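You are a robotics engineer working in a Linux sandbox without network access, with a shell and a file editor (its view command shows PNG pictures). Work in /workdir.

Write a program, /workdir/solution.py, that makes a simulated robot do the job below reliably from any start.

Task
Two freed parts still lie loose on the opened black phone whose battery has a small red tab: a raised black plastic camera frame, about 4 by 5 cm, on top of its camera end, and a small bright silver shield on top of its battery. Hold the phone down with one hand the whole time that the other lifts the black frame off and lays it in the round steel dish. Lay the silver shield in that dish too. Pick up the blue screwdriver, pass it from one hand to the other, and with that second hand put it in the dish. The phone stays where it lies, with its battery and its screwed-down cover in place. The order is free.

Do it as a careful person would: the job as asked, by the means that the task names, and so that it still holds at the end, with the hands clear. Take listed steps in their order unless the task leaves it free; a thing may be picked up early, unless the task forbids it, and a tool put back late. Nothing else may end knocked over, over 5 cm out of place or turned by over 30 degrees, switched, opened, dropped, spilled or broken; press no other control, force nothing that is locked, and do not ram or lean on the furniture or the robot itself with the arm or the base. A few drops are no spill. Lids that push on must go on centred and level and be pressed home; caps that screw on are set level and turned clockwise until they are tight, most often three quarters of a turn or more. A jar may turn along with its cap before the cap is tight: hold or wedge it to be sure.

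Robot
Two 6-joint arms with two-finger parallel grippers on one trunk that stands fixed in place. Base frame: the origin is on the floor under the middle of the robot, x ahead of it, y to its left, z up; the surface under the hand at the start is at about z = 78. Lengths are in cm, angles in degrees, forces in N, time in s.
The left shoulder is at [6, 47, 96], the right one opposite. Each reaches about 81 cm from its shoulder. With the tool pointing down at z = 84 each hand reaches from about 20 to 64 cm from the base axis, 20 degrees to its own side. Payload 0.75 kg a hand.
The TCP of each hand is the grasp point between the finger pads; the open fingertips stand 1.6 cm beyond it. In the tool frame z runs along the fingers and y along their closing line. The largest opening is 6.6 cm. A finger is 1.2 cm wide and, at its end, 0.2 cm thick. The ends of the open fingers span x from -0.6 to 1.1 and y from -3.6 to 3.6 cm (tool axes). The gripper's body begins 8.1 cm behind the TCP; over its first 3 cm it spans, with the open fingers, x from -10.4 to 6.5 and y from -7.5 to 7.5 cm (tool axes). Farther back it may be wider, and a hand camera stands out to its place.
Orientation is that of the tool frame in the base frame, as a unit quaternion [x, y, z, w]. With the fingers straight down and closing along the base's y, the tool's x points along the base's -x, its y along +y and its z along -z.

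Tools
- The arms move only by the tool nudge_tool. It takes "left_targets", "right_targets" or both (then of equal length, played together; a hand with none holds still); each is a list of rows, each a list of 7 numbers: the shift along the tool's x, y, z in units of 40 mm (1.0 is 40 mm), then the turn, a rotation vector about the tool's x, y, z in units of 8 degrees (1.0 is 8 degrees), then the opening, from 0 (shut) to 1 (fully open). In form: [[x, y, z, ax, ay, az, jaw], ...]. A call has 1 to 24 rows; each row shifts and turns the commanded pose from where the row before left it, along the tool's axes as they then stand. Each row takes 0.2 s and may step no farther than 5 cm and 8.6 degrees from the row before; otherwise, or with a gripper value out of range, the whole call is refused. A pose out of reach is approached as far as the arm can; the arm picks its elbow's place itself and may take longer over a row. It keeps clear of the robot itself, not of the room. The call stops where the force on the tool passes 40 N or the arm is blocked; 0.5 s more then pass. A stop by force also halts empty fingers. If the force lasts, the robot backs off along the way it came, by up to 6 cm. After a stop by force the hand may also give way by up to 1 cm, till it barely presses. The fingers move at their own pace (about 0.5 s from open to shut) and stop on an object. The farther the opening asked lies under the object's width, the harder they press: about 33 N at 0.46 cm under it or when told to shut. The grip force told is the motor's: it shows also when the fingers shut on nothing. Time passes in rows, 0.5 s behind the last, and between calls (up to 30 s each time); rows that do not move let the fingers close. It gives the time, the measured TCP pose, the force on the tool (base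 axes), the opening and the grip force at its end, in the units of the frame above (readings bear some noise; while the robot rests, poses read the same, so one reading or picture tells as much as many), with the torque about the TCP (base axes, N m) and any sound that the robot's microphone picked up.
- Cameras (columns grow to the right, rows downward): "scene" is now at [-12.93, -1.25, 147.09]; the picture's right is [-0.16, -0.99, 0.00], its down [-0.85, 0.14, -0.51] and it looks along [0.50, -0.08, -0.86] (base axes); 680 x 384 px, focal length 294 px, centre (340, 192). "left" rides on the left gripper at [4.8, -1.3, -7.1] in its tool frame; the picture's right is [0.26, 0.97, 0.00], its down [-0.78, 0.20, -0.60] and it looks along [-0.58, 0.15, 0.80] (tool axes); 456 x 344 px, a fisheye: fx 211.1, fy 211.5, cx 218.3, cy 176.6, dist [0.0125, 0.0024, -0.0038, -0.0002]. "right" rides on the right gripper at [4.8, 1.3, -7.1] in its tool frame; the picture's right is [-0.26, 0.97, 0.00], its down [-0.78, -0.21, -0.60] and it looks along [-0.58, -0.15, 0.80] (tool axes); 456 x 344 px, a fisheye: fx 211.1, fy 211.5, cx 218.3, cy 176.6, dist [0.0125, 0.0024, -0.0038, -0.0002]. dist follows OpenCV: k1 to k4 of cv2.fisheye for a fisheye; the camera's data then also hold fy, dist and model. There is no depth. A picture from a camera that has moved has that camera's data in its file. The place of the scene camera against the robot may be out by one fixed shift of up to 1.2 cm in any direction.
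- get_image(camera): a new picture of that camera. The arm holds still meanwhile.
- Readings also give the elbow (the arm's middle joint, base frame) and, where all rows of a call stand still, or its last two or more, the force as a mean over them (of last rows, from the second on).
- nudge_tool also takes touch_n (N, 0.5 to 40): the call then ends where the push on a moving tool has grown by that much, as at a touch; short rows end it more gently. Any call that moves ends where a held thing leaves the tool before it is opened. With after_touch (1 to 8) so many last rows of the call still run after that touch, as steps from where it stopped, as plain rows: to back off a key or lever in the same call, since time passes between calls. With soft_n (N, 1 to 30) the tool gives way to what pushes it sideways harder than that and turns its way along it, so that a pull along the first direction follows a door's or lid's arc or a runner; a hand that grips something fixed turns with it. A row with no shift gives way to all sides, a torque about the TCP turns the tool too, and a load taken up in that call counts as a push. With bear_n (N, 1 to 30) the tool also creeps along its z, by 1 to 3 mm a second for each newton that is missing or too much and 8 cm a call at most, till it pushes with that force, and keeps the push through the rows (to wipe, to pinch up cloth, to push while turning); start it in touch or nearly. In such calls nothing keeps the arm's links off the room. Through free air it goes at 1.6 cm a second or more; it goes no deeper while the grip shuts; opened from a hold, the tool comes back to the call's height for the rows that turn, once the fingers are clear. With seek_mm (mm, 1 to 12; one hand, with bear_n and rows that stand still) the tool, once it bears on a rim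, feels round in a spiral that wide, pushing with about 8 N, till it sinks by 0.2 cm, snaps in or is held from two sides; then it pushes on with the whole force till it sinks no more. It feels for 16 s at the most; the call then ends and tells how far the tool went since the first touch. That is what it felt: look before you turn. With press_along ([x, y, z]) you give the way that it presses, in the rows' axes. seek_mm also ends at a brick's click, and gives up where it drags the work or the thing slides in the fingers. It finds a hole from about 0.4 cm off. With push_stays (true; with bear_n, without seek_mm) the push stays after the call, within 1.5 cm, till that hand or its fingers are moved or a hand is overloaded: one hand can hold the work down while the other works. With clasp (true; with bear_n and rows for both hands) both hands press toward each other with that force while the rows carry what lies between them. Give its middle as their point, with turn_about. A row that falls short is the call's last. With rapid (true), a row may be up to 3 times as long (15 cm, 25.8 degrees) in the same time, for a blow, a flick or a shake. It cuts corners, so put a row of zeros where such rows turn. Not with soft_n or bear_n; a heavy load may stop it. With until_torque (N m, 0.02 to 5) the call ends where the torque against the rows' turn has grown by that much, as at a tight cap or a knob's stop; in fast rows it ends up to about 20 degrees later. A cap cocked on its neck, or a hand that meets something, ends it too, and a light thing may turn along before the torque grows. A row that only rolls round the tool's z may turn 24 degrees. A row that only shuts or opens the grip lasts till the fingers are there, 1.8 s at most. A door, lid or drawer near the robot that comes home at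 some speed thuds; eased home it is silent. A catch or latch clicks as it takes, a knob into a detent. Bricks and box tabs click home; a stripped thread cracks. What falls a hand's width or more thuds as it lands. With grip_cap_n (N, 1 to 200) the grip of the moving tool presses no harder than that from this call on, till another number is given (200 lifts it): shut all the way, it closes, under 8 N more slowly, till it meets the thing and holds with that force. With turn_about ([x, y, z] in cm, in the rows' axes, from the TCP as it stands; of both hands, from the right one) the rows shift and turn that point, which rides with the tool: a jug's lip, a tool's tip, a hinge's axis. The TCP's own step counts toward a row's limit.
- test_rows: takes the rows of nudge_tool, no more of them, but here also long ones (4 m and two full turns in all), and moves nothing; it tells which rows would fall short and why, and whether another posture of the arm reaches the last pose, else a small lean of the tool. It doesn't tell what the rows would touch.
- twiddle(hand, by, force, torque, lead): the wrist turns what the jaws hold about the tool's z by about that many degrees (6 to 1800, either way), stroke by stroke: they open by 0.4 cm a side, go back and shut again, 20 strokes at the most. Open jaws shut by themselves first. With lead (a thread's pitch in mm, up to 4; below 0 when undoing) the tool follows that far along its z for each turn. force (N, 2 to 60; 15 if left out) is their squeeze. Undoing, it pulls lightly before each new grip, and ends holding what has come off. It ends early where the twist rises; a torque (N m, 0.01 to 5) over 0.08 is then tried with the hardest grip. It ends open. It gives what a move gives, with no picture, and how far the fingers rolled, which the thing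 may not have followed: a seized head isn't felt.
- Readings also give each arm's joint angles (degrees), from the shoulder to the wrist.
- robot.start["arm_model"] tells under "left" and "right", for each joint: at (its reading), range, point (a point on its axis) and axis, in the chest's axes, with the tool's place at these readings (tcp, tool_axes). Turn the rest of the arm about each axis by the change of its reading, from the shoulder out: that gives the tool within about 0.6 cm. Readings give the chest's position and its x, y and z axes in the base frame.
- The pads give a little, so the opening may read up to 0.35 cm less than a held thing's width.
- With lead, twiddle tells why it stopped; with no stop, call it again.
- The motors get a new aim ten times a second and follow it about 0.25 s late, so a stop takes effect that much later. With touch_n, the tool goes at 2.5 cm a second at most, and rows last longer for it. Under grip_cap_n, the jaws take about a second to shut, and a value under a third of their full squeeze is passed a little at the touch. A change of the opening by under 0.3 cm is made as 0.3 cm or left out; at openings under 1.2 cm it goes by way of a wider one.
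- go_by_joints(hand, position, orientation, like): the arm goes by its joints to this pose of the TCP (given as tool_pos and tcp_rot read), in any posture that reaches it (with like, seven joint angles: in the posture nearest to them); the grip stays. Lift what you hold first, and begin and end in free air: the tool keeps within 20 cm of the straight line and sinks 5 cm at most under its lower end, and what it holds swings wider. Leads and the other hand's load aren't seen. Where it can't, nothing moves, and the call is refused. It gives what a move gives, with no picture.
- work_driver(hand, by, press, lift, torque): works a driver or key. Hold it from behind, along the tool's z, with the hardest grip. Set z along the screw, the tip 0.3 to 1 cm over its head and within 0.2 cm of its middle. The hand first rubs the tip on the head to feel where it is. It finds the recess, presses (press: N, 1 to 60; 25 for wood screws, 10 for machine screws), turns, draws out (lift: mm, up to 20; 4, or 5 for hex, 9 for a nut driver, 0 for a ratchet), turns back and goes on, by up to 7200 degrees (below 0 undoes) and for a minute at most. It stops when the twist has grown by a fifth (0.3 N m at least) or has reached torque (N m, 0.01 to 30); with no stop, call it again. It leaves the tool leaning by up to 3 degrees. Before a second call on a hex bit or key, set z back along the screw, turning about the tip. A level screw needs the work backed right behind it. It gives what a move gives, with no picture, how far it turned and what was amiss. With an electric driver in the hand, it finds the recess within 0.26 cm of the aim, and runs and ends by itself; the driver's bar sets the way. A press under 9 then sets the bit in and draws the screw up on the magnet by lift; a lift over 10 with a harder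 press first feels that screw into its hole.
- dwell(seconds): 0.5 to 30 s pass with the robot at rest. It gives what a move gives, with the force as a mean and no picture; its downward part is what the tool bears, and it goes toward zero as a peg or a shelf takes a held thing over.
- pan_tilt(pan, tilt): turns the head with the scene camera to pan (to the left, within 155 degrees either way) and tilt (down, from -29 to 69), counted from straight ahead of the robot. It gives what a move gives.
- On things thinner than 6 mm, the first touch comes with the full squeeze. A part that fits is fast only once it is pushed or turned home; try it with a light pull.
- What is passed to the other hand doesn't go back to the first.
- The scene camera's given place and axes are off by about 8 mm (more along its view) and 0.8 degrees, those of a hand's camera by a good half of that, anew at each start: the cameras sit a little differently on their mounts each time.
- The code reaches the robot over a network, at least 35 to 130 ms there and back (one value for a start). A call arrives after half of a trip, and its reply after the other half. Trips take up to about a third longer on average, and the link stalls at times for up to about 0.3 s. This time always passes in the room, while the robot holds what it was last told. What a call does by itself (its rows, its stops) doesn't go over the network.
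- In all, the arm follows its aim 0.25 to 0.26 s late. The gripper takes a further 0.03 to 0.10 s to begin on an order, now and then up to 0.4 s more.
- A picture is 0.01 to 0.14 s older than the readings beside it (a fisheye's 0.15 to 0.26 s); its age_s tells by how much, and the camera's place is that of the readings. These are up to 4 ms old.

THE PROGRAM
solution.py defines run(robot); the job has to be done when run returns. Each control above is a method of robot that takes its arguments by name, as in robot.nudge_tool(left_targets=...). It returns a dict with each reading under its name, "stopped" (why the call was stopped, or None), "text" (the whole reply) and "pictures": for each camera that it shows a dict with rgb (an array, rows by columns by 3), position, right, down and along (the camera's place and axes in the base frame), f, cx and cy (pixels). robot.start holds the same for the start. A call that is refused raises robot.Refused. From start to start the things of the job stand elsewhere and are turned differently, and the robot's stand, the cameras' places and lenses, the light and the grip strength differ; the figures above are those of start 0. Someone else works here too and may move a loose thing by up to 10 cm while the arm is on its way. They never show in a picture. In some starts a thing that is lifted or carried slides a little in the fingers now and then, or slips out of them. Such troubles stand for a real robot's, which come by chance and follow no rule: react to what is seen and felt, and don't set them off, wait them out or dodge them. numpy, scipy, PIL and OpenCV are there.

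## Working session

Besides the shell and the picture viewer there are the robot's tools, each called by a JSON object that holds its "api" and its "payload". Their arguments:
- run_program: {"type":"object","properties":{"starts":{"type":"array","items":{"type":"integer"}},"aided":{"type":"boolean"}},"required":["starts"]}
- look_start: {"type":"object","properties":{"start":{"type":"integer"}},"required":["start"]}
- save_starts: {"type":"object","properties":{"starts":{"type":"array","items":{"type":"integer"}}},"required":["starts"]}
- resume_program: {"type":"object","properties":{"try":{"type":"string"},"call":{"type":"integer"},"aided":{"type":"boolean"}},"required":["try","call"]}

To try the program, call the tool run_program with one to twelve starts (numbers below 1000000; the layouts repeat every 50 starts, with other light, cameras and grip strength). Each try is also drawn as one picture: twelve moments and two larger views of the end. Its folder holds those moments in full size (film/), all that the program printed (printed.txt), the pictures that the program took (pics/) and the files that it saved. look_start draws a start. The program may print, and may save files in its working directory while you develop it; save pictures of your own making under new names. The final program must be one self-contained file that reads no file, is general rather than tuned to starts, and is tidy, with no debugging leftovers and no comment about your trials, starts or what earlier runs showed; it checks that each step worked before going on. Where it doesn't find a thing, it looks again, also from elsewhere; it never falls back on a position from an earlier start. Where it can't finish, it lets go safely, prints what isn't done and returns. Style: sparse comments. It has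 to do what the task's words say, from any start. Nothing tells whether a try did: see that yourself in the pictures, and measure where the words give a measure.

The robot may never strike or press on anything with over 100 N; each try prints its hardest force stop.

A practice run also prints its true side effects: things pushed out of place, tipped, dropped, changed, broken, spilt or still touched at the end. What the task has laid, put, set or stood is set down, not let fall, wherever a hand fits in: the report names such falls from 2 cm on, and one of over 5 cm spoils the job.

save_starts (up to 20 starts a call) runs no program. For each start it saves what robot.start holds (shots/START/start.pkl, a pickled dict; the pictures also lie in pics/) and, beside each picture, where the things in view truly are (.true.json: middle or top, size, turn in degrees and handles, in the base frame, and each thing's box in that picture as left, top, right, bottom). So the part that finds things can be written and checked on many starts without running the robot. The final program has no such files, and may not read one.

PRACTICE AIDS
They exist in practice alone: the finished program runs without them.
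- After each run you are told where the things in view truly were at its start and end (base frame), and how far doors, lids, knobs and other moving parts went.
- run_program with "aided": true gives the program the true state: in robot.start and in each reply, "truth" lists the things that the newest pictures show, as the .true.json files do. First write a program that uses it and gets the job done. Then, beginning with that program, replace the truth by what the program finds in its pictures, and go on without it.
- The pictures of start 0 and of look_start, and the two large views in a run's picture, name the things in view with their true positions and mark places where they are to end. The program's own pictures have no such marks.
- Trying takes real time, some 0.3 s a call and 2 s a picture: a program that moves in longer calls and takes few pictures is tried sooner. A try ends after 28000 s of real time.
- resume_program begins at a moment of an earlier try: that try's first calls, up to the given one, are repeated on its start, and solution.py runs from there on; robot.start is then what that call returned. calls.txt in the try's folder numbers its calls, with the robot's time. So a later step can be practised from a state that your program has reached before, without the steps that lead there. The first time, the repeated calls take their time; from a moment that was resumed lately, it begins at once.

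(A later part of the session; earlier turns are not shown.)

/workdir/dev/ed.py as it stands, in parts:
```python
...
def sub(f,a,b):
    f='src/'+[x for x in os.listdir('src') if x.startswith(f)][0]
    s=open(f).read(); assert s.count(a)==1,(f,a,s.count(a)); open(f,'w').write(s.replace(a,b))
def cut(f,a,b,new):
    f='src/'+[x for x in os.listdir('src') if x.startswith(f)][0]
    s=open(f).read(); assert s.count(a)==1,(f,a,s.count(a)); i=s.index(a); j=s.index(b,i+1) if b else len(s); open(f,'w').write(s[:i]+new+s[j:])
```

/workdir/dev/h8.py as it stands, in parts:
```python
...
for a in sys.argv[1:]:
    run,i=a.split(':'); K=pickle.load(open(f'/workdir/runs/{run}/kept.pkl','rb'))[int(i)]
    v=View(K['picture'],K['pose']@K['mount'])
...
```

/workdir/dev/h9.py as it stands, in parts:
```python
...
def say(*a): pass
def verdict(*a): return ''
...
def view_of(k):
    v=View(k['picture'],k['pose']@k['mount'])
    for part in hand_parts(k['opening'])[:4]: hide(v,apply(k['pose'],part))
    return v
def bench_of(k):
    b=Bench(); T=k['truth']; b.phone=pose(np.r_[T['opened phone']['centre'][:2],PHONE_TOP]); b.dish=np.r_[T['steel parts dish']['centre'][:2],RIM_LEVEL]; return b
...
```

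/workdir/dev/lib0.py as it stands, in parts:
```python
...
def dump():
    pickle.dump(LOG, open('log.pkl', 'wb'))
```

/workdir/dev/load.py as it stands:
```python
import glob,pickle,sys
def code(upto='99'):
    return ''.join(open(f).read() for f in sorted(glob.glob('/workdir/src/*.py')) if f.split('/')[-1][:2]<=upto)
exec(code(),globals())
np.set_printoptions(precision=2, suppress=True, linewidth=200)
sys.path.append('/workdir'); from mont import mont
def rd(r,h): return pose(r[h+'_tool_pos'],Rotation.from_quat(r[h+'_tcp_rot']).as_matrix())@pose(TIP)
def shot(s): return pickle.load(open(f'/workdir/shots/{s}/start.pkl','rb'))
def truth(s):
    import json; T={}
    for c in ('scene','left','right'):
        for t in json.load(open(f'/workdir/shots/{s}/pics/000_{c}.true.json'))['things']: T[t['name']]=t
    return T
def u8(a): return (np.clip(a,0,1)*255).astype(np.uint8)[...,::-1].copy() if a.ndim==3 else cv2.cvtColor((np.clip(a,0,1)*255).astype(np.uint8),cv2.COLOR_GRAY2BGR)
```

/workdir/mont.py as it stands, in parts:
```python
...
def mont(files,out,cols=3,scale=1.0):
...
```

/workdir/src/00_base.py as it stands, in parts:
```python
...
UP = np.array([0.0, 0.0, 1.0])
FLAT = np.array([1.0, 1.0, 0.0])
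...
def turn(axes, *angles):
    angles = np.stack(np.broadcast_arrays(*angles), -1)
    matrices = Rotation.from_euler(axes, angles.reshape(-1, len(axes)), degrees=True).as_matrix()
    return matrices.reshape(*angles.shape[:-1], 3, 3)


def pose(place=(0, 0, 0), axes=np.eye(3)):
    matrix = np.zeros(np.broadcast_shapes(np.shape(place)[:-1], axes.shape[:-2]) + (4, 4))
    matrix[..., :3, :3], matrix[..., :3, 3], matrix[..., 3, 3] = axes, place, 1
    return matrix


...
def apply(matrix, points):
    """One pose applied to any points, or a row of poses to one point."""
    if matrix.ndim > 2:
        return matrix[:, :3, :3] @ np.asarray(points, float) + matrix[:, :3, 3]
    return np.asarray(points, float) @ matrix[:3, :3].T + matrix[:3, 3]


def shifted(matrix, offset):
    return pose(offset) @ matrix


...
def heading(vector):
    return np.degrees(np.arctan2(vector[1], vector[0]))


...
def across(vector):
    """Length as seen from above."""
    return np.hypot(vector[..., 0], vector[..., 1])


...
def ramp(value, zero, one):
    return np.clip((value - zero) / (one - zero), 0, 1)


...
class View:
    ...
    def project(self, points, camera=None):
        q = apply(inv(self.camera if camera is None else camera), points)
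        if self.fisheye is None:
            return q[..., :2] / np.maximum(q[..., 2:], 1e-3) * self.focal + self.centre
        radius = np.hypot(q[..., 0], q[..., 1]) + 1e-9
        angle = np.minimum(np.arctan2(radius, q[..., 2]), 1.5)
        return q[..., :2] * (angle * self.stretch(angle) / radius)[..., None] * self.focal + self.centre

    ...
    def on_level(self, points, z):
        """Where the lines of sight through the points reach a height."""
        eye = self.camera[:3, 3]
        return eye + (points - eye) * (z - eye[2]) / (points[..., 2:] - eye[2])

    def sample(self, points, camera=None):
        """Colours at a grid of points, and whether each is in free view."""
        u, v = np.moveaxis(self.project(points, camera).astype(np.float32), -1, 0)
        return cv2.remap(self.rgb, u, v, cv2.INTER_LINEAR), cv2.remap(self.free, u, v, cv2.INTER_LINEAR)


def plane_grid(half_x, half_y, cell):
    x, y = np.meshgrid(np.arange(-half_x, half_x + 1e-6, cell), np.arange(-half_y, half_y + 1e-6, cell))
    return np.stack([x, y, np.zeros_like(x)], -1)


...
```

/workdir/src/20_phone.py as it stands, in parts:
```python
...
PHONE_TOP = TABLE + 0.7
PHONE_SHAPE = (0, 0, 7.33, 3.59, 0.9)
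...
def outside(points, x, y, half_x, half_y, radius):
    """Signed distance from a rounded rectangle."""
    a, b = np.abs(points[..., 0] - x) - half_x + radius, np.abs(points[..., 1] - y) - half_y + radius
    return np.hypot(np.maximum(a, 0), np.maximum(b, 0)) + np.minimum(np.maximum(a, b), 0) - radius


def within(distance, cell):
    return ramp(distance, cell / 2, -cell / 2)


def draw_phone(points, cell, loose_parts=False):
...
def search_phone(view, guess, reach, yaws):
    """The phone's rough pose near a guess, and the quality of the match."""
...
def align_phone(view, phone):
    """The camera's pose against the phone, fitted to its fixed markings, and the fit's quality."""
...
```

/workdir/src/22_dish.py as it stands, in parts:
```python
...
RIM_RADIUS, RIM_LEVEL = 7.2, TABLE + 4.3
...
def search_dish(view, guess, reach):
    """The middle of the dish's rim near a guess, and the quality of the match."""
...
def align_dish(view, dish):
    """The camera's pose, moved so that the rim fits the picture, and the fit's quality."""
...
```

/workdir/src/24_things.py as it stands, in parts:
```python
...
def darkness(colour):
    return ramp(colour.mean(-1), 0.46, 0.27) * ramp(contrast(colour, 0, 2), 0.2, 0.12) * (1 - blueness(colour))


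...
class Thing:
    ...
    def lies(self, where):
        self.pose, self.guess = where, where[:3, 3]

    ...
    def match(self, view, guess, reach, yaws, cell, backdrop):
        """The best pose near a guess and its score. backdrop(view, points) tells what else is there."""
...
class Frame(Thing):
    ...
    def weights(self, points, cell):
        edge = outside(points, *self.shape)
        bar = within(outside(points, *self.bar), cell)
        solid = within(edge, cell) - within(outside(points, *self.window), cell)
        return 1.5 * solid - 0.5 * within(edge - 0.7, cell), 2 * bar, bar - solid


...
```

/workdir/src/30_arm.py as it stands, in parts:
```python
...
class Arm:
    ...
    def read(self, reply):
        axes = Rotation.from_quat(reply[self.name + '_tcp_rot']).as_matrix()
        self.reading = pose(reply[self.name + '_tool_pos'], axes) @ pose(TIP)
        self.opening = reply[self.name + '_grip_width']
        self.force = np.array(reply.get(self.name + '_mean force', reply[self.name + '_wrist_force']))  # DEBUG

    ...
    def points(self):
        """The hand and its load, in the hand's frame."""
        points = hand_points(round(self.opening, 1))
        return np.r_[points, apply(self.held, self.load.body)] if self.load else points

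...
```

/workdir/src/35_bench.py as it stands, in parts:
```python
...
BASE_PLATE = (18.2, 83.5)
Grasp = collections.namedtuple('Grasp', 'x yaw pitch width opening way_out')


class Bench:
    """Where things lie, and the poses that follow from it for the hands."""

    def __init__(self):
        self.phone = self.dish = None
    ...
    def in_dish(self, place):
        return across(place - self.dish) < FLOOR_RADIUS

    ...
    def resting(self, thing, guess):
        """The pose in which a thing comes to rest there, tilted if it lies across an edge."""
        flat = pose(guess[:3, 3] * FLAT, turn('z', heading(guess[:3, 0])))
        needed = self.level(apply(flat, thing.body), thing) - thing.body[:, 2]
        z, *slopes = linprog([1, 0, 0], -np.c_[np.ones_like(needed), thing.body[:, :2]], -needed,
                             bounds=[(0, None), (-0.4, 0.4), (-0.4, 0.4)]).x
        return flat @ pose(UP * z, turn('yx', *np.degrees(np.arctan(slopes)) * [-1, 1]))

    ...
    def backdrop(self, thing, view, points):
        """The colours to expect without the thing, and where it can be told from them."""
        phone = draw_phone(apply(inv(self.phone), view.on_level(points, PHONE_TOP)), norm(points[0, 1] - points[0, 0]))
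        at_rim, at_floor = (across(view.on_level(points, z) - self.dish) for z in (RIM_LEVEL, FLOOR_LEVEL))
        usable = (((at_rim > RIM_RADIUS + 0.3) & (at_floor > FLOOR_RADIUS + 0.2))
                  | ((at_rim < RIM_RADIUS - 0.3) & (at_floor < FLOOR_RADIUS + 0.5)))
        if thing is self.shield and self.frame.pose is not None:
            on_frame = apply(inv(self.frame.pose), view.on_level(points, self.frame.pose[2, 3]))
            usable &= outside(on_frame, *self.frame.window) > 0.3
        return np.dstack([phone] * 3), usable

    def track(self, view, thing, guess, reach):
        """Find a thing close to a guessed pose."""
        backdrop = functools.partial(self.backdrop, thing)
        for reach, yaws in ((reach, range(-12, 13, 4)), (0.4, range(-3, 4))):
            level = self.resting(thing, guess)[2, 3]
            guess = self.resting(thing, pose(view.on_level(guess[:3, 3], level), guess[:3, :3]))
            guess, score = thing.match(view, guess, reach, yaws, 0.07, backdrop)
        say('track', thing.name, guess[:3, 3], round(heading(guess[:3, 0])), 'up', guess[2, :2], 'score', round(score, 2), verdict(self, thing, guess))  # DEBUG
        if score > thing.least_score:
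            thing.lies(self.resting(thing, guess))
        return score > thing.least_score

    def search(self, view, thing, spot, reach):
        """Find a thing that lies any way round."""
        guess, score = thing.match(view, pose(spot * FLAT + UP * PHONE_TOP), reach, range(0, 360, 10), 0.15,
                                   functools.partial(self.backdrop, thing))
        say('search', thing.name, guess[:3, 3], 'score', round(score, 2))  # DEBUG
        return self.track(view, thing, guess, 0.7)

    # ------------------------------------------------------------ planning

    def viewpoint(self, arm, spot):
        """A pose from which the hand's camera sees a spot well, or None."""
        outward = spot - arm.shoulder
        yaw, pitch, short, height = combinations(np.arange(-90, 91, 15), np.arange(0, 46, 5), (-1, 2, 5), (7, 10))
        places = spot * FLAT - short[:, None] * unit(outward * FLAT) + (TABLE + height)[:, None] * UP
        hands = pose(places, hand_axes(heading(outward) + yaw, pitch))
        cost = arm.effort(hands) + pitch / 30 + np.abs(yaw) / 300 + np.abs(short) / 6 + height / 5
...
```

View /workdir/v/a.png

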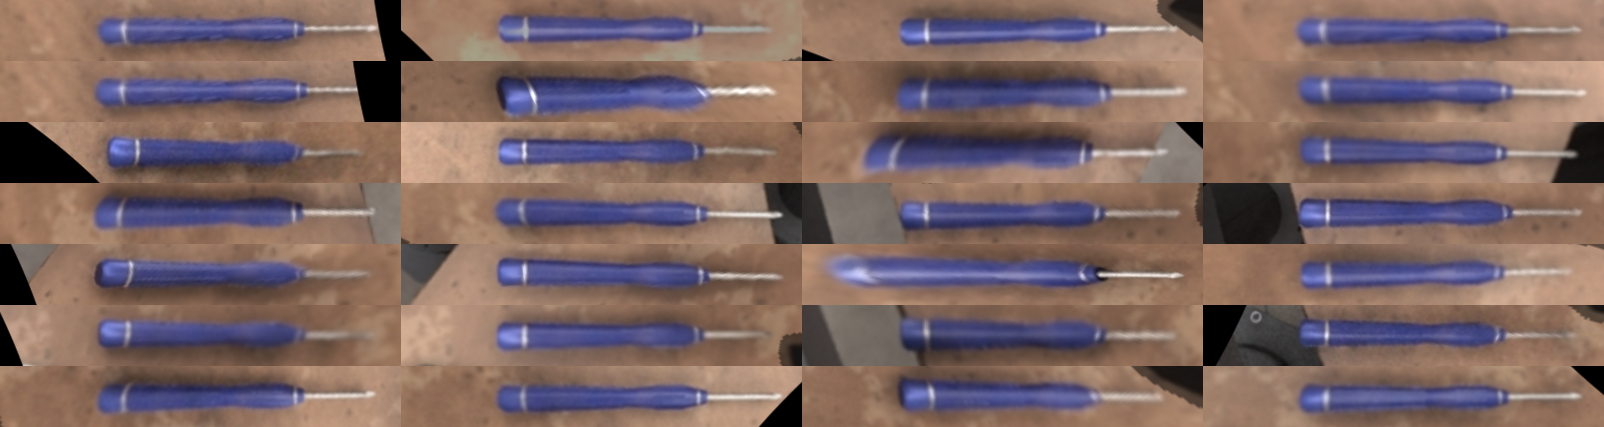

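```bash
cd /workdir && python3 - <<'EOF'
exec(open('/workdir/dev/ed.py').read())
cut('35','    def track(self, view, thing, guess, reach):','    # ------------------------------------------------------------ planning','''    def track(self, view, thing, guess, reach):
        """A sighting of a thing close to a guessed pose."""
        backdrop = functools.partial(self.backdrop, thing)
        for reach, yaws in ((reach, range(-12, 13, 4)), (0.4, range(-3, 4))):
            level = self.resting(thing, guess)[2, 3]
            guess = self.resting(thing, pose(view.on_level(guess[:3, 3], level), guess[:3, :3]))
            guess, score = thing.match(view, guess, reach, yaws, 0.07, backdrop)
        say('track', thing.name, guess[:3, 3], round(heading(guess[:3, 0])), 'up', guess[2, :2], 'score', round(score, 2), verdict(self, thing, guess))  # DEBUG
        return Sighting(score, self.resting(thing, guess))

    def search(self, view, thing, spot, reach):
        """The best sighting of a thing that lies any way round."""
        guess, _ = thing.match(view, pose(spot * FLAT + UP * PHONE_TOP), reach, range(0, 360, 10), 0.15,
                               functools.partial(self.backdrop, thing))
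        return best_of(self.track(view, thing, guess @ pose(axes=turn('z', flip)), 0.9) for flip in (0, 180))

''')
sub('35',"""Grasp = collections.namedtuple('Grasp', 'x yaw pitch width opening way_out')
""","""Grasp = collections.namedtuple('Grasp', 'x yaw pitch width opening way_out')
Sighting = collections.namedtuple('Sighting', 'score pose')


def best_of(sightings):
    return max(sightings, key=lambda sighting: sighting.score, default=Sighting(0, None))
""")
EOF
cat dev/ed.py; cat > dev/h10.py <<'EOF'
exec(open('/workdir/dev/h9.py').read().split("if __name__")[0])
from multiprocessing import Pool
def where(b,p):
    return 'dish' if across(p-b.dish)<5.7 else 'rim' if across(p-b.dish)<9.5 else 'phone' if outside(apply(inv(b.phone),p),*PHONE_SHAPE)<0 else 'wood'
def job(a):
    run,i,k=a; out=[]
    v=view_of(k); b=bench_of(k); T=k['truth']; tb=bench_of(k)
    ph,q=search_phone(v,b.phone,4,range(-8,9,4)); cam,q=align_phone(v,ph)
    d,m=search_dish(v,b.dish,3)
    off=np.zeros(3)
    if m>.55: b.dish=d
    if q>.8: b.phone=v.camera@inv(cam)@ph if 0 else ph
    for thing,n in ((b.frame,'camera frame'),(b.shield,'shield can')):
        if n not in T: continue
        c=np.array(T[n]['centre'])
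        if c[2]>80.5: continue
        s=b.search(v,thing,k['pose'][:3,3],11); w=where(tb,c)
        o=(b.dish-tb.dish if w in('dish','rim') else b.phone[:3,3]-tb.phone[:3,3])
        ok=across(s.pose[:3,3]-c-o)<2
        out.append((thing.name,bool(ok),where(b,s.pose[:3,3]),round(s.score,2),run,i,w,round(float(across(c-k['pose'][:3,3])),1)))
        if ok and thing is b.frame: thing.lies(s.pose)
    return out
if __name__=='__main__':
    D=[]
    for f in sorted(sum((glob.glob(f'/workdir/runs/{p}*/kept.pkl') for p in sys.argv[1:]),[])):
        for i,k in enumerate(pickle.load(open(f,'rb'))):
            if k['tag']!='scene' and k['pose'][2,3]>82.5 and 'steel parts dish' in k.get('truth',{}) and (k['opening']>6 or across(k['pose'][:3,3]-k['truth']['steel parts dish']['centre'])<7): D.append((f.split('/')[-2],i,k))
    R=sum(Pool(2).map(job,D),[])
    pickle.dump(R,open('/tmp/h10.pkl','wb'))
    for name in ('black frame','silver shield'):
        for ok in (True,False):
            for w in ('phone','wood','rim','dish'):
                r=sorted([x for x in R if x[:3]==(name,ok,w)],key=lambda x:x[3],reverse=not ok)
                if r: print(name,ok,w,len(r),np.percentile([x[3] for x in r],[0,10,50,90,100]),[x[3:] for x in r[:3]])
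EOF
export OMP_NUM_THREADS=1; time python3 dev/h10.py 022 023 026_start6 027
```

```text
import os; os.chdir('/workdir')
def sub(f,a,b):
    f='src/'+[x for x in os.listdir('src') if x.startswith(f)][0]
    s=open(f).read(); assert s.count(a)==1,(f,a,s.count(a)); open(f,'w').write(s.replace(a,b))
def cut(f,a,b,new):
    f='src/'+[x for x in os.listdir('src') if x.startswith(f)][0]
    s=open(f).read(); assert s.count(a)==1,(f,a,s.count(a)); i=s.index(a); j=s.index(b,i+1) if b else len(s); open(f,'w').write(s[:i]+new+s[j:])
black frame True phone 31 [0.13 0.95 2.6  4.38 5.48] [(0.13, '027_start14', 2, 'phone', 11.0), (0.62, '023_start12', 3, 'phone', 11.2), (0.82, '023_start12', 1, 'phone', 1.0)]
black frame True wood 1 [1.03 1.03 1.03 1.03 1.03] [(1.03, '022_start8', 32, 'wood', 12.8)]
black frame True dish 81 [ 2.02  6.01  9.71 11.67 12.02] [(2.02, '023_start12', 20, 'dish', 3.4), (3.13, '023_start12', 60, 'dish', 3.3), (3.94, '023_start12', 18, 'dish', 4.8)]
black frame False phone 14 [0.09 0.22 0.36 1.24 2.23] [(2.23, '022_start8', 27, 'wood', 33.3), (1.35, '023_start6', 18, 'dish', 18.9), (0.97, '023_start6', 23, 'dish', 18.5)]
black frame False wood 50 [0.   0.   0.   6.64 8.45] [(8.45, '027_start16', 2, 'phone', 22.5), (7.54, '027_start18', 3, 'phone', 22.2), (7.42, '027_start17', 3, 'phone', 16.8)]
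black frame False rim 12 [-0.01  0.    1.18  1.54  1.66] [(1.66, '023_start12', 26, 'dish', 3.8), (1.55, '023_start12', 42, 'dish', 4.0), (1.48, '023_start12', 36, 'dish', 4.1)]
black frame False dish 2 [0. 0. 0. 0. 0.] [(0.0, '022_start8', 53, 'wood', 9.5), (0.0, '022_start8', 62, 'wood', 8.6)]
silver shield True phone 36 [0.58 3.3  3.69 3.86 4.05] [(0.58, '027_start14', 3, 'phone', 13.0), (1.7, '027_start21', 3, 'phone', 8.9), (1.82, '023_start0', 1, 'phone', 7.9)]
silver shield True dish 72 [1.06 1.69 2.27 3.28 3.71] [(1.06, '023_start6', 62, 'dish', 13.9), (1.28, '023_start6', 54, 'dish', 13.8), (1.34, '023_start6', 37, 'dish', 13.7)]
silver shield False phone 13 [0.46 0.65 2.4  2.54 2.59] [(2.59, '023_start6', 43, 'dish', 4.0), (2.55, '023_start6', 64, 'dish', 4.2), (2.48, '023_start6', 52, 'dish', 4.1)]
silver shield False wood 20 [0.   0.09 0.23 1.7  2.93] [(2.93, '022_start8', 47, 'dish', 5.7), (1.78, '027_start15', 2, 'phone', 17.9), (1.69, '022_start8', 53, 'dish', 2.0)]
silver shield False rim 3 [0.   0.22 1.08 1.09 1.09] [(1.09, '027_start1', 3, 'phone', 20.3), (1.08, '027_start1', 2, 'phone', 15.8), (0.0, '027_start19', 2, 'phone', 19.3)]
silver shield False dish 49 [1.34 1.56 1.8  3.22 3.33] [(3.33, '023_start12', 38, 'dish', 1.9), (3.28, '023_start12', 40, 'dish', 1.4), (3.26, '023_start12', 42, 'dish', 2.0)]
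real	0m58.148s
user	1m53.662s
sys	0m0.563s
```

```bash
cd /workdir && cat > dev/h11.py <<'EOF'
exec(open('/workdir/dev/h9.py').read().split("if __name__")[0])
ims=[]
for a in sys.argv[1:]:
    run,i,n=a.split(':'); k=pickle.load(open(f'/workdir/runs/{run}/kept.pkl','rb'))[int(i)]
    v=view_of(k); b=bench_of(k)
    ph,q=search_phone(v,b.phone,4,range(-8,9,4)); cam,q=align_phone(v,ph); d,m=search_dish(v,b.dish,3)
    if m>.55: b.dish=d
    if q>.8: b.phone=ph
    im=u8(v.rgb)
    for t,c in ((b.frame,(0,255,0)),(b.shield,(0,0,255))):
        s=b.search(v,t,k['pose'][:3,3],11)
        if t is b.frame and s.score>2: t.lies(s.pose)
        _,_,hx,hy,_=t.shape
        cv2.polylines(im,[v.project(apply(s.pose,[(hx,hy,0),(hx,-hy,0),(-hx,-hy,0),(-hx,hy,0)])).astype(np.int32)],True,c,1)
        cv2.putText(im,f'{a} {s.score:.2f}',(3,14+16*(t is b.shield)),0,.45,c,1)
    ims.append(im)
mont(ims,'/workdir/v/a.png',3,1.2)
EOF
rm -f v/a.png; python3 dev/h11.py 023_start12:1:f 023_start12:38:s 023_start6:43:s 022_start8:47:s 027_start16:2:f 022_start8:27:f
```

```text
(no output)
```

View /workdir/v/a.png

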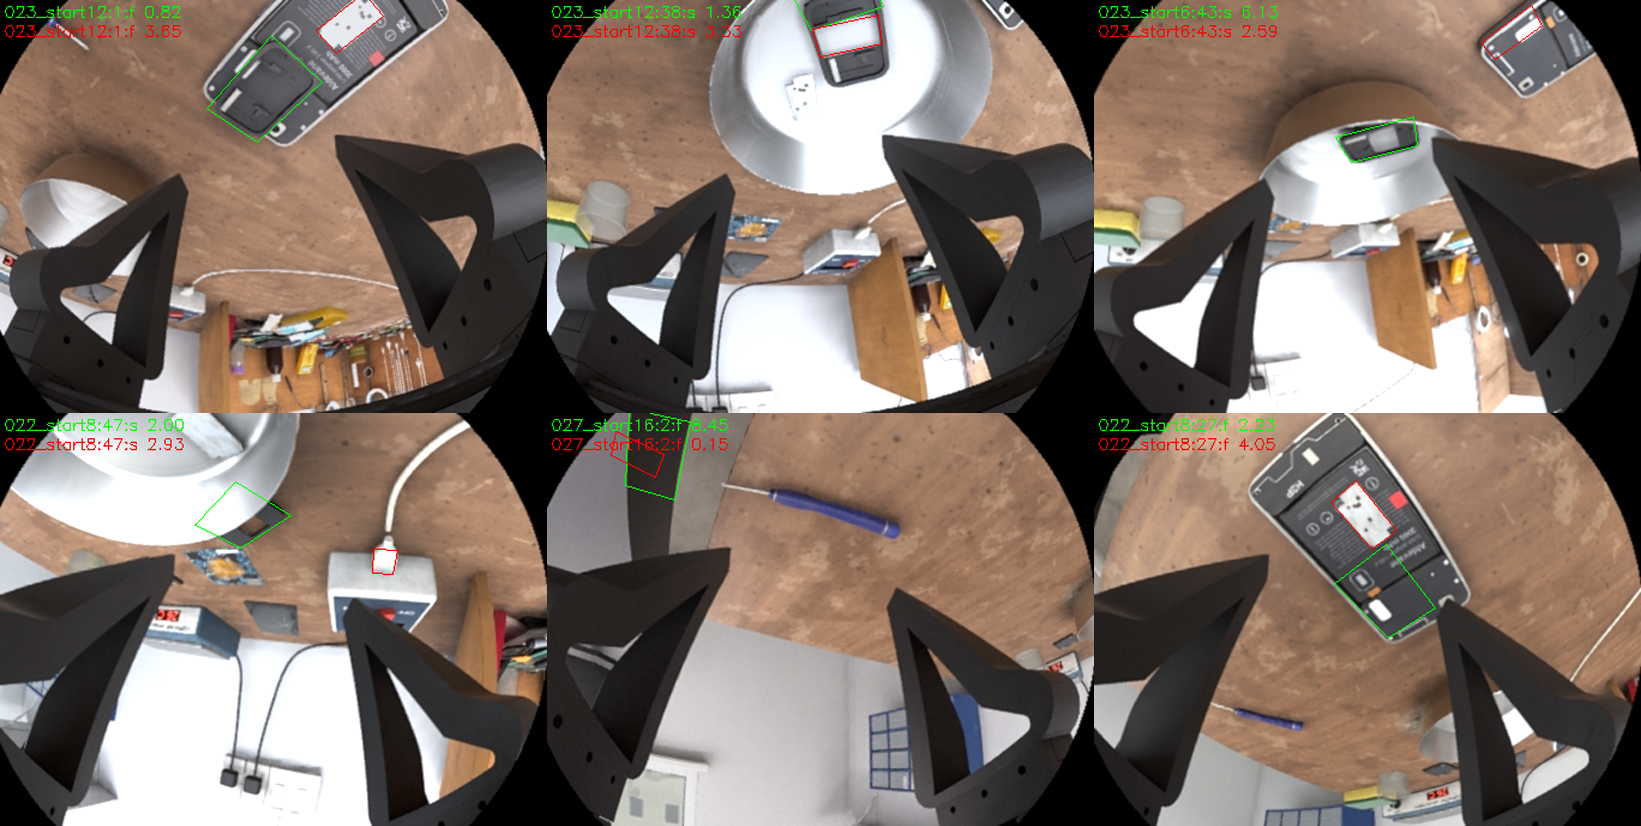

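```bash
cd /workdir && sed -n 1,101p src/20_phone.py; grep -h "track black frame.* 78.9" runs/02[23]*/log.txt | awk '{for(i=1;i<=NF;i++) if($i=="score") printf "%s ", $(i+1)}'
```

```text
# ---------------------------------------------------------------- the phone

# The phone's frame lies in the middle of its top face, with x toward the camera end.
PHONE_TOP = TABLE + 0.7
PHONE_SHAPE = (0, 0, 7.33, 3.59, 0.9)
FRAME_SEAT = (4.93, -0.52)
FRAME_SHAPE = (0, 0, 2.85, 2.0, 0.8)
SHIELD_SEAT = (-1.44, -0.02)
SHIELD_SHAPE = (0, 0, 1.81, 0.9, 0)
# Brightness, then middle, half sizes and corner radius, in the order of painting.
PHONE_PATCHES = [
    (0.80, *PHONE_SHAPE), (0.29, 0, 0, 7.15, 3.36, 0.75), (0.45, -7.3, -0.03, 0.2, 0.44, 0),
    (0.16, -0.92, 0, 3.92, 3.33, 0), (0.29, -0.92, 0, 3.72, 3.05, 0.2),
    (0.88, -6.03, 0.55, 0.44, 0.26, 0), (0.58, -5.28, -1.3, 0.22, 0.57, 0),
    (0.55, -3.92, 2.1, 0.39, 0.38, 0), (0.37, -3.85, -0.55, 0.16, 1.8, 0), (0.35, -1.05, 0.05, 1.12, 2.5, 0),
    (0.55, -1.26, 2.72, 0.43, 0.38, 0), (0.46, 0.7, 1.48, 0.19, 1.08, 0), (0.37, 1.2, 1.0, 0.12, 1.6, 0),
    (0.44, 1.85, 1.33, 0.18, 1.23, 0), (0.42, 1.53, -1.91, 0.77, 0.59, 0.3), (0.29, 1.53, -1.91, 0.62, 0.44, 0.2),
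    (0.78, 1.5, -1.91, 0.4, 0.21, 0), (0.55, 2.7, -1.78, 0.23, 0.42, 0), (0.88, 4.14, -2.3, 0.89, 0.43, 0.2),
    (0.60, 6.8, -1.24, 0.38, 1.22, 0.1), (0.29, 6.85, -1.24, 0.28, 1.07, 0),
    (0.75, 6.43, 1.8, 0.56, 0.53, 0.2), (0.18, 6.48, 1.78, 0.27, 0.27, 0.27), (0.60, 3.87, 1.93, 0.1, 0.1, 0.1),
    *[(0.82, x, y, 0.16, 0.16, 0.16) for x, y in ((3.63, 3.08), (5.22, 3.08), (3.6, -3.1), (6.55, -3.1))],
    *[(value, -2.85, y, r, r, r) for y in (2.12, 1.07, -1.02, -2.08) for value, r in ((0.55, 0.37), (0.33, 0.28))]]
PHONE_TRACK = [(-6.5, 3.25), (-6.5, 1.35), (-6.95, 1.03), (-6.95, -0.02),
               (-6.27, -0.57), (-6.27, -1.8), (-6.82, -1.92), (-6.82, -3.25)]


def outside(points, x, y, half_x, half_y, radius):
    """Signed distance from a rounded rectangle."""
    a, b = np.abs(points[..., 0] - x) - half_x + radius, np.abs(points[..., 1] - y) - half_y + radius
    return np.hypot(np.maximum(a, 0), np.maximum(b, 0)) + np.minimum(np.maximum(a, b), 0) - radius


def within(distance, cell):
    return ramp(distance, cell / 2, -cell / 2)


def draw_phone(points, cell, loose_parts=False):
    image = np.full(points.shape[:2], 0.52)
    patches = PHONE_PATCHES
    if loose_parts:
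        patches = patches + [(0.26, *FRAME_SEAT, *FRAME_SHAPE[2:]), (0.85, *SHIELD_SEAT, *SHIELD_SHAPE[2:])]
    for value, *shape in patches:
        image += (value - image) * within(outside(points, *shape), cell)
    track = np.full(image.shape, np.inf)
    for a, b in zip(np.array(PHONE_TRACK), np.array(PHONE_TRACK[1:])):
        along = np.clip((points[..., :2] - a) @ (b - a) / ((b - a) @ (b - a)), 0, 1)
        track = np.minimum(track, norm(points[..., :2] - a - along[..., None] * (b - a), axis=-1))
    return (image + 0.025 / cell * np.clip(1 - track / cell, 0, 1)).astype(np.float32)


def search_phone(view, guess, reach, yaws):
    """The phone's rough pose near a guess, and the quality of the match."""
    cell = 0.25
    template = blur(draw_phone(plane_grid(8, 4.5, cell), cell, True), 1)
    best = (guess, -1)
    for yaw in yaws:
        frame = guess @ pose(axes=turn('z', yaw))
        colour, seen = view.sample(apply(frame, plane_grid(8 + reach, 4.5 + reach, cell)))
        score = correlate(blur(colour.mean(2), 0.8), seen, template)
        _, value, _, (i, j) = cv2.minMaxLoc(score)
        if value > best[1]:
            best = (frame @ pose((i * cell - reach, j * cell - reach, 0)), value)
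    return best


def align_phone(view, phone):
    """The camera's pose against the phone, fitted to its fixed markings, and the fit's quality."""
    camera = inv(phone) @ view.camera
    quality = 0
    for cell, sigma, hold in ((0.1, 0.4, 10), (0.1, 0.2, 1), (0.05, 0.09, 0.1)):
        points = plane_grid(7.8, 4.1, cell)
        model = draw_phone(points, cell)
        fixed = ((outside(points, *PHONE_SHAPE) < max(0.1, sigma))
                 & (outside(points, *FRAME_SEAT, *FRAME_SHAPE[2:]) > 0.3)
                 & (outside(points, *SHIELD_SEAT, *SHIELD_SHAPE[2:]) > 0.25))
        for _ in range(15):
            colour, seen = view.sample(points, camera)
            seen = seen * fixed
            near, wide = (blur(seen, s / cell) + 1e-4 for s in (sigma, 4 * sigma + 0.2))
            use = (seen > 0.5) & (near > 0.6)
            if use.sum() * cell ** 2 < 12:
                return camera, 0
            a, b = (blur(image * seen, sigma / cell) / near - blur(image * seen, (4 * sigma + 0.2) / cell) / wide
                    for image in (colour.mean(2), model))
            quality = np.corrcoef(a[use], b[use])[0, 1]
            a *= b[use].std() / (a[use].std() * max(quality, 0.5) + 1e-6)
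            gy, gx = (g[use] for g in np.gradient((a + b) / 2, cell))
            ray = points[use] - camera[:3, 3]
            slope = np.stack([gx, gy, -(gx * ray[:, 0] + gy * ray[:, 1]) / ray[:, 2]], 1)
            jacobian = np.hstack([slope, np.cross(points[use], slope)])
            error = (a - b)[use]
            weighted = jacobian.T / (1 + error ** 2 / (4 * np.mean(error ** 2)))
            normal = weighted @ jacobian
            damping = hold * 0.01 * np.trace(normal[:2, :2]) * np.diag([0, 0, 0.005, 1, 1, 0.1])
            step = np.linalg.lstsq(normal + damping, weighted @ error, rcond=None)[0]
            camera = pose(step[:3], Rotation.from_rotvec(step[3:]).as_matrix()) @ camera
            if np.abs(step[:3]).max() < 0.003 and np.abs(step[3:]).max() < 4e-4:
                break
    return camera, quality


1.57 3.4 4.14 4.33 1.99 3.29 4.0 4.27 1.18 3.57 4.64 4.9 4.4 3.65 4.0 4.26 1.53 3.37 4.01 4.32 
```

```bash
cd /workdir && cat > dev/h12.py <<'EOF'
exec(open('/workdir/dev/h9.py').read().split("if __name__")[0])
ims=[]
for a in sys.argv[1:]:
    run,i=a.split(':'); k=pickle.load(open(f'/workdir/runs/{run}/kept.pkl','rb'))[int(i)]
    v=view_of(k); b=bench_of(k)
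    ph,q=search_phone(v,b.phone,4,range(-8,9,4)); cam,q=align_phone(v,ph); print(q)
    g=plane_grid(8.5,4.5,0.025); c,_=v.sample(g,cam); im=u8(c**.7)
    for x in range(-8,9): cv2.line(im,(int((x+8.5)*40),0),(int((x+8.5)*40),6),(0,255,0))
    ims.append(im)
ims.append(u8(draw_phone(g,0.025)**.7))
mont(ims,'/workdir/v/a.png',2,1)
EOF
rm -f v/a.png; python3 dev/h12.py 023_start6:13 022_start8:27 023_start12:1
```

```text
0.9637060803613329
0.8879137868183742
0.9463271360013372
```

View /workdir/v/a.png

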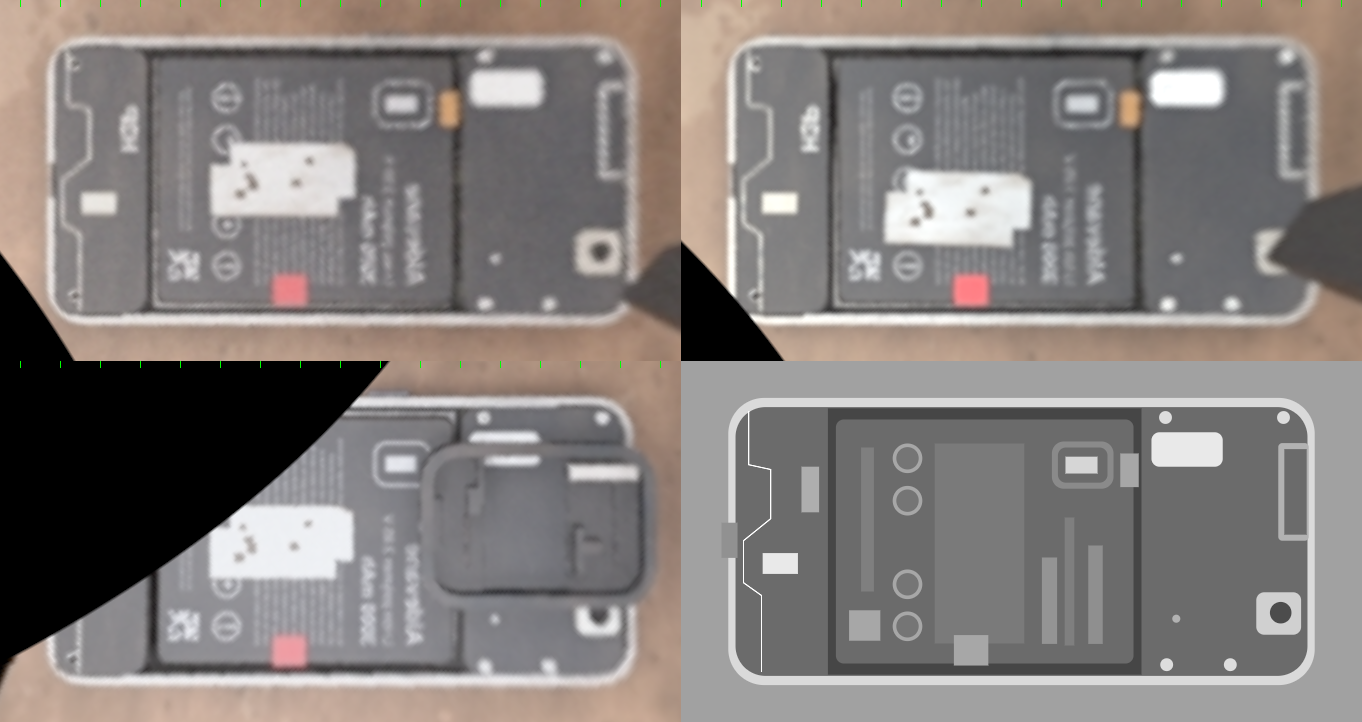

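```bash
cd /workdir && for r in 023_start12 023_start0; do grep -m2 -B5 "track black frame" runs/$r/log.txt | cut -c1-170; done
```

```text
  6 move right to [41.71 -1.01 85.  ] off [-0.   -0.02 -0.19] 0.3 F [-12.09 -15.98   0.08] w 6.6 effort 0.01
  8 pic 1 right
  8 phone quality 0.95
  8 fix right shift [ 0.    0.   -0.07] [-0.44 -2.14 -3.87] slip [ 0.    0.   -0.07] at [ 5.63 -0.88  6.06] phone [36.06 -0.23]
  8 search black frame [41.14 -0.63 78.7 ] score 1.31
  8 track black frame [41.07 -0.64 78.9 ] 0 up [0. 0.] score 1.18 ERR [0.11 0.09 0.  ] yaw 0 (tilt 0)
--
 26 pic 5 right
 26 phone quality 0.96
 26 fix right shift [-0.    0.34  0.36] [ 0.52 -0.65 -0.03] slip [-0.    0.34  0.13] at [ 6.52 -0.11  6.48] phone [36.06 -0.23]
 26 dish quality 0.98 1.0 dz -0.14 [-0.58  0.31  0.16]
 26 fix right slip [-0.    0.34 -0.  ] dish [51.81 -3.77 82.3 ]
 26 track black frame [41.07 -0.57 78.9 ] 0 up [0. 0.] score 3.57 ERR [0.11 0.16 0.  ] yaw 0 (tilt 0)
  6 move left to [42.38  8.84 85.  ] off [-0.07  0.11 -0.29] 0.5 F [-14.83  16.5   -1.15] w 6.6 effort 0.02
  8 pic 1 left
  8 phone quality 0.97
  8 fix left shift [ 0.    0.   -0.32] [-3.61 -1.03  1.14] slip [ 0.    0.   -0.32] at [ 6.68 -1.34  5.71] phone [35.62 10.15]
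  8 search black frame [40.79  9.72 78.7 ] score 2.23
  8 track black frame [40.68  9.73 78.9 ] 0 up [0. 0.] score 1.99 ERR [0.16 0.08 0.  ] yaw 0 (tilt 0)
--
 23 grasp left black frame 1.4 Grasp(x=0, yaw=0, pitch=5, width=4.0, opening=5.8, way_out=array([0., 0., 1.]))
 24 move left to [41.01  9.73 84.73] off [-0.14  0.02 -0.47] 0.7 F [ 15.23 -15.14  -3.48] w 5.8 effort 0.04
 26 pic 5 left
 26 phone quality 0.96
 26 fix left shift [-0.17 -0.17  0.1 ] [-0.91 -1.23 -0.23] slip [-0.17 -0.17 -0.3 ] at [ 5.05 -0.64  5.66] phone [35.62 10.15]
 26 track black frame [40.68  9.73 78.9 ] 1 up [0. 0.] score 3.29 ERR [0.16 0.08 0.  ] yaw 1 (tilt 0)
```

```bash
cd /workdir && cat > dev/h10.py <<'EOF'
exec(open('/workdir/dev/h9.py').read().split("if __name__")[0])
from multiprocessing import Pool
def where(b,p):
    return 'dish' if across(p-b.dish)<5.7 else 'rim' if across(p-b.dish)<9.5 else 'phone' if outside(apply(inv(b.phone),p),*PHONE_SHAPE)<0 else 'wood'
def fixed(k):
    v=view_of(k); b=bench_of(k); b.phone=pose(b.phone[:3,3],turn('z',k['truth']['opened phone']['yaw']+90)); p=k['pose'][:3,3]
    if across(p-b.phone[:3,3])<16 and not b.in_dish(p):
        cam,q=align_phone(v,search_phone(v,b.phone,4,range(-12,13,4))[0])
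        if q>.8: v.camera=b.phone@cam
    if across(p-b.dish)<11:
        d,m=search_dish(v,b.dish,3); cam,q=align_dish(v,d)
        if min(m,q)>.55: v.camera=shifted(cam,b.dish-d)
    return v,b
def job(a):
    run,i,k=a; out=[]; v,b=fixed(k); T=k['truth']
    for thing,n in ((b.frame,'camera frame'),(b.shield,'shield can')):
        if n not in T: continue
        c=np.array(T[n]['centre'])
        if c[2]>80.5: continue
        s=b.search(v,thing,k['pose'][:3,3],11); w=where(b,c)
        ok=across(s.pose[:3,3]-c)<1.5
        out.append((thing.name,bool(ok),where(b,s.pose[:3,3]),round(s.score,2),run,i,w,round(float(across(c-k['pose'][:3,3])),1)))
        if thing is b.frame: thing.lies(s.pose if ok else pose(c,turn('z',T[n]['yaw']+90)))
    return out
if __name__=='__main__':
    D=[]
    for f in sorted(sum((glob.glob(f'/workdir/runs/{p}*/kept.pkl') for p in sys.argv[1:]),[])):
        for i,k in enumerate(pickle.load(open(f,'rb'))):
            if k['tag']!='scene' and k['pose'][2,3]>82.5 and 'steel parts dish' in k.get('truth',{}) and (k['opening']>6 or across(k['pose'][:3,3]-k['truth']['steel parts dish']['centre'])<7): D.append((f.split('/')[-2],i,k))
    R=sum(Pool(2).map(job,D),[])
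    pickle.dump(R,open('/tmp/h10.pkl','wb'))
    for name in ('black frame','silver shield'):
        for ok in (True,False):
            for w in ('phone','wood','rim','dish'):
                r=sorted([x for x in R if x[:3]==(name,ok,w) and (not ok or x[-1]<8)],key=lambda x:x[3],reverse=not ok)
                if r: print(name,ok,w,len(r),np.percentile([x[3] for x in r],[0,10,50,90,100]),[x[3:] for x in r[:2]])
EOF
python3 - <<'EOF'
exec(open('/workdir/dev/ed.py').read())
sub('24',"return 1.5 * solid - 0.5 * within(edge - 0.7, cell), 2 * bar, bar - solid","return 2 * solid - within(edge - 0.7, cell), 2 * bar, bar - solid")
sub('24',"ramp(colour.mean(-1), 0.46, 0.27)","ramp(colour.mean(-1), 0.5, 0.32)")
sub('35',"""        if thing is self.shield and self.frame.pose is not None:
            on_frame""","""        usable &= points[..., 0] < self.dish[0] + RIM_RADIUS + 3
        if thing is self.shield:
            usable &= cv2.dilate(phone * (outside(on_phone, *PHONE_SHAPE) < -0.5), np.ones((3, 3))) < 0.7
        if thing is self.shield and self.frame.pose is not None:
            on_frame""")
sub('35',"""        phone = draw_phone(apply(inv(self.phone), view.on_level(points, PHONE_TOP)), norm(points[0, 1] - points[0, 0]))
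""","""        on_phone = apply(inv(self.phone), view.on_level(points, PHONE_TOP))
        phone = draw_phone(on_phone, norm(points[0, 1] - points[0, 0]))
""")
EOF
export OMP_NUM_THREADS=1; time python3 dev/h10.py 020 022 023 026_start6 027
```

```text
black frame True phone 21 [1.77 1.84 2.88 3.99 4.4 ] [(1.77, '026_start6', 61, 'phone', 6.8), (1.83, '026_start6', 51, 'phone', 6.9)]
black frame True wood 1 [0.46 0.46 0.46 0.46 0.46] [(0.46, '022_start8', 47, 'wood', 7.4)]
black frame True dish 89 [ 3.06  5.78  8.08  9.54 10.2 ] [(3.06, '023_start12', 60, 'dish', 3.3), (4.33, '023_start12', 22, 'dish', 4.0)]
black frame False phone 17 [0.   0.2  0.5  0.71 1.43] [(1.43, '026_start6', 41, 'phone', 7.6), (0.82, '027_start4', 3, 'phone', 13.8)]
black frame False wood 50 [-1.53  0.    0.    3.44  4.69] [(4.69, '027_start16', 2, 'phone', 22.5), (3.65, '027_start17', 3, 'phone', 16.8)]
black frame False rim 3 [0. 0. 0. 0. 0.] [(0.0, '022_start8', 33, 'wood', 10.4), (0.0, '022_start8', 49, 'wood', 10.3)]
silver shield True phone 33 [0.72 3.49 3.74 3.89 4.01] [(0.72, '027_start13', 2, 'phone', 7.8), (1.75, '023_start0', 1, 'phone', 7.9)]
silver shield True dish 63 [1.48 1.71 2.66 3.31 3.61] [(1.48, '022_start8', 49, 'dish', 3.6), (1.5, '022_start8', 60, 'dish', 4.3)]
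silver shield False phone 17 [0.15 0.35 0.49 2.3  2.35] [(2.35, '023_start6', 52, 'dish', 4.1), (2.32, '023_start6', 43, 'dish', 4.0)]
silver shield False wood 18 [0.   0.07 0.21 1.53 1.78] [(1.78, '027_start15', 2, 'phone', 17.9), (1.54, '027_start3', 2, 'phone', 14.9)]
silver shield False rim 4 [0.   0.33 1.25 1.47 1.49] [(1.49, '023_start8', 1, 'phone', 10.1), (1.41, '022_start8', 1, 'phone', 10.1)]
silver shield False dish 52 [0.75 1.55 1.79 2.16 2.71] [(2.71, '023_start12', 9, 'phone', 17.0), (2.45, '023_start0', 9, 'phone', 18.9)]
real	0m52.418s
user	1m40.721s
sys	0m0.462s
```

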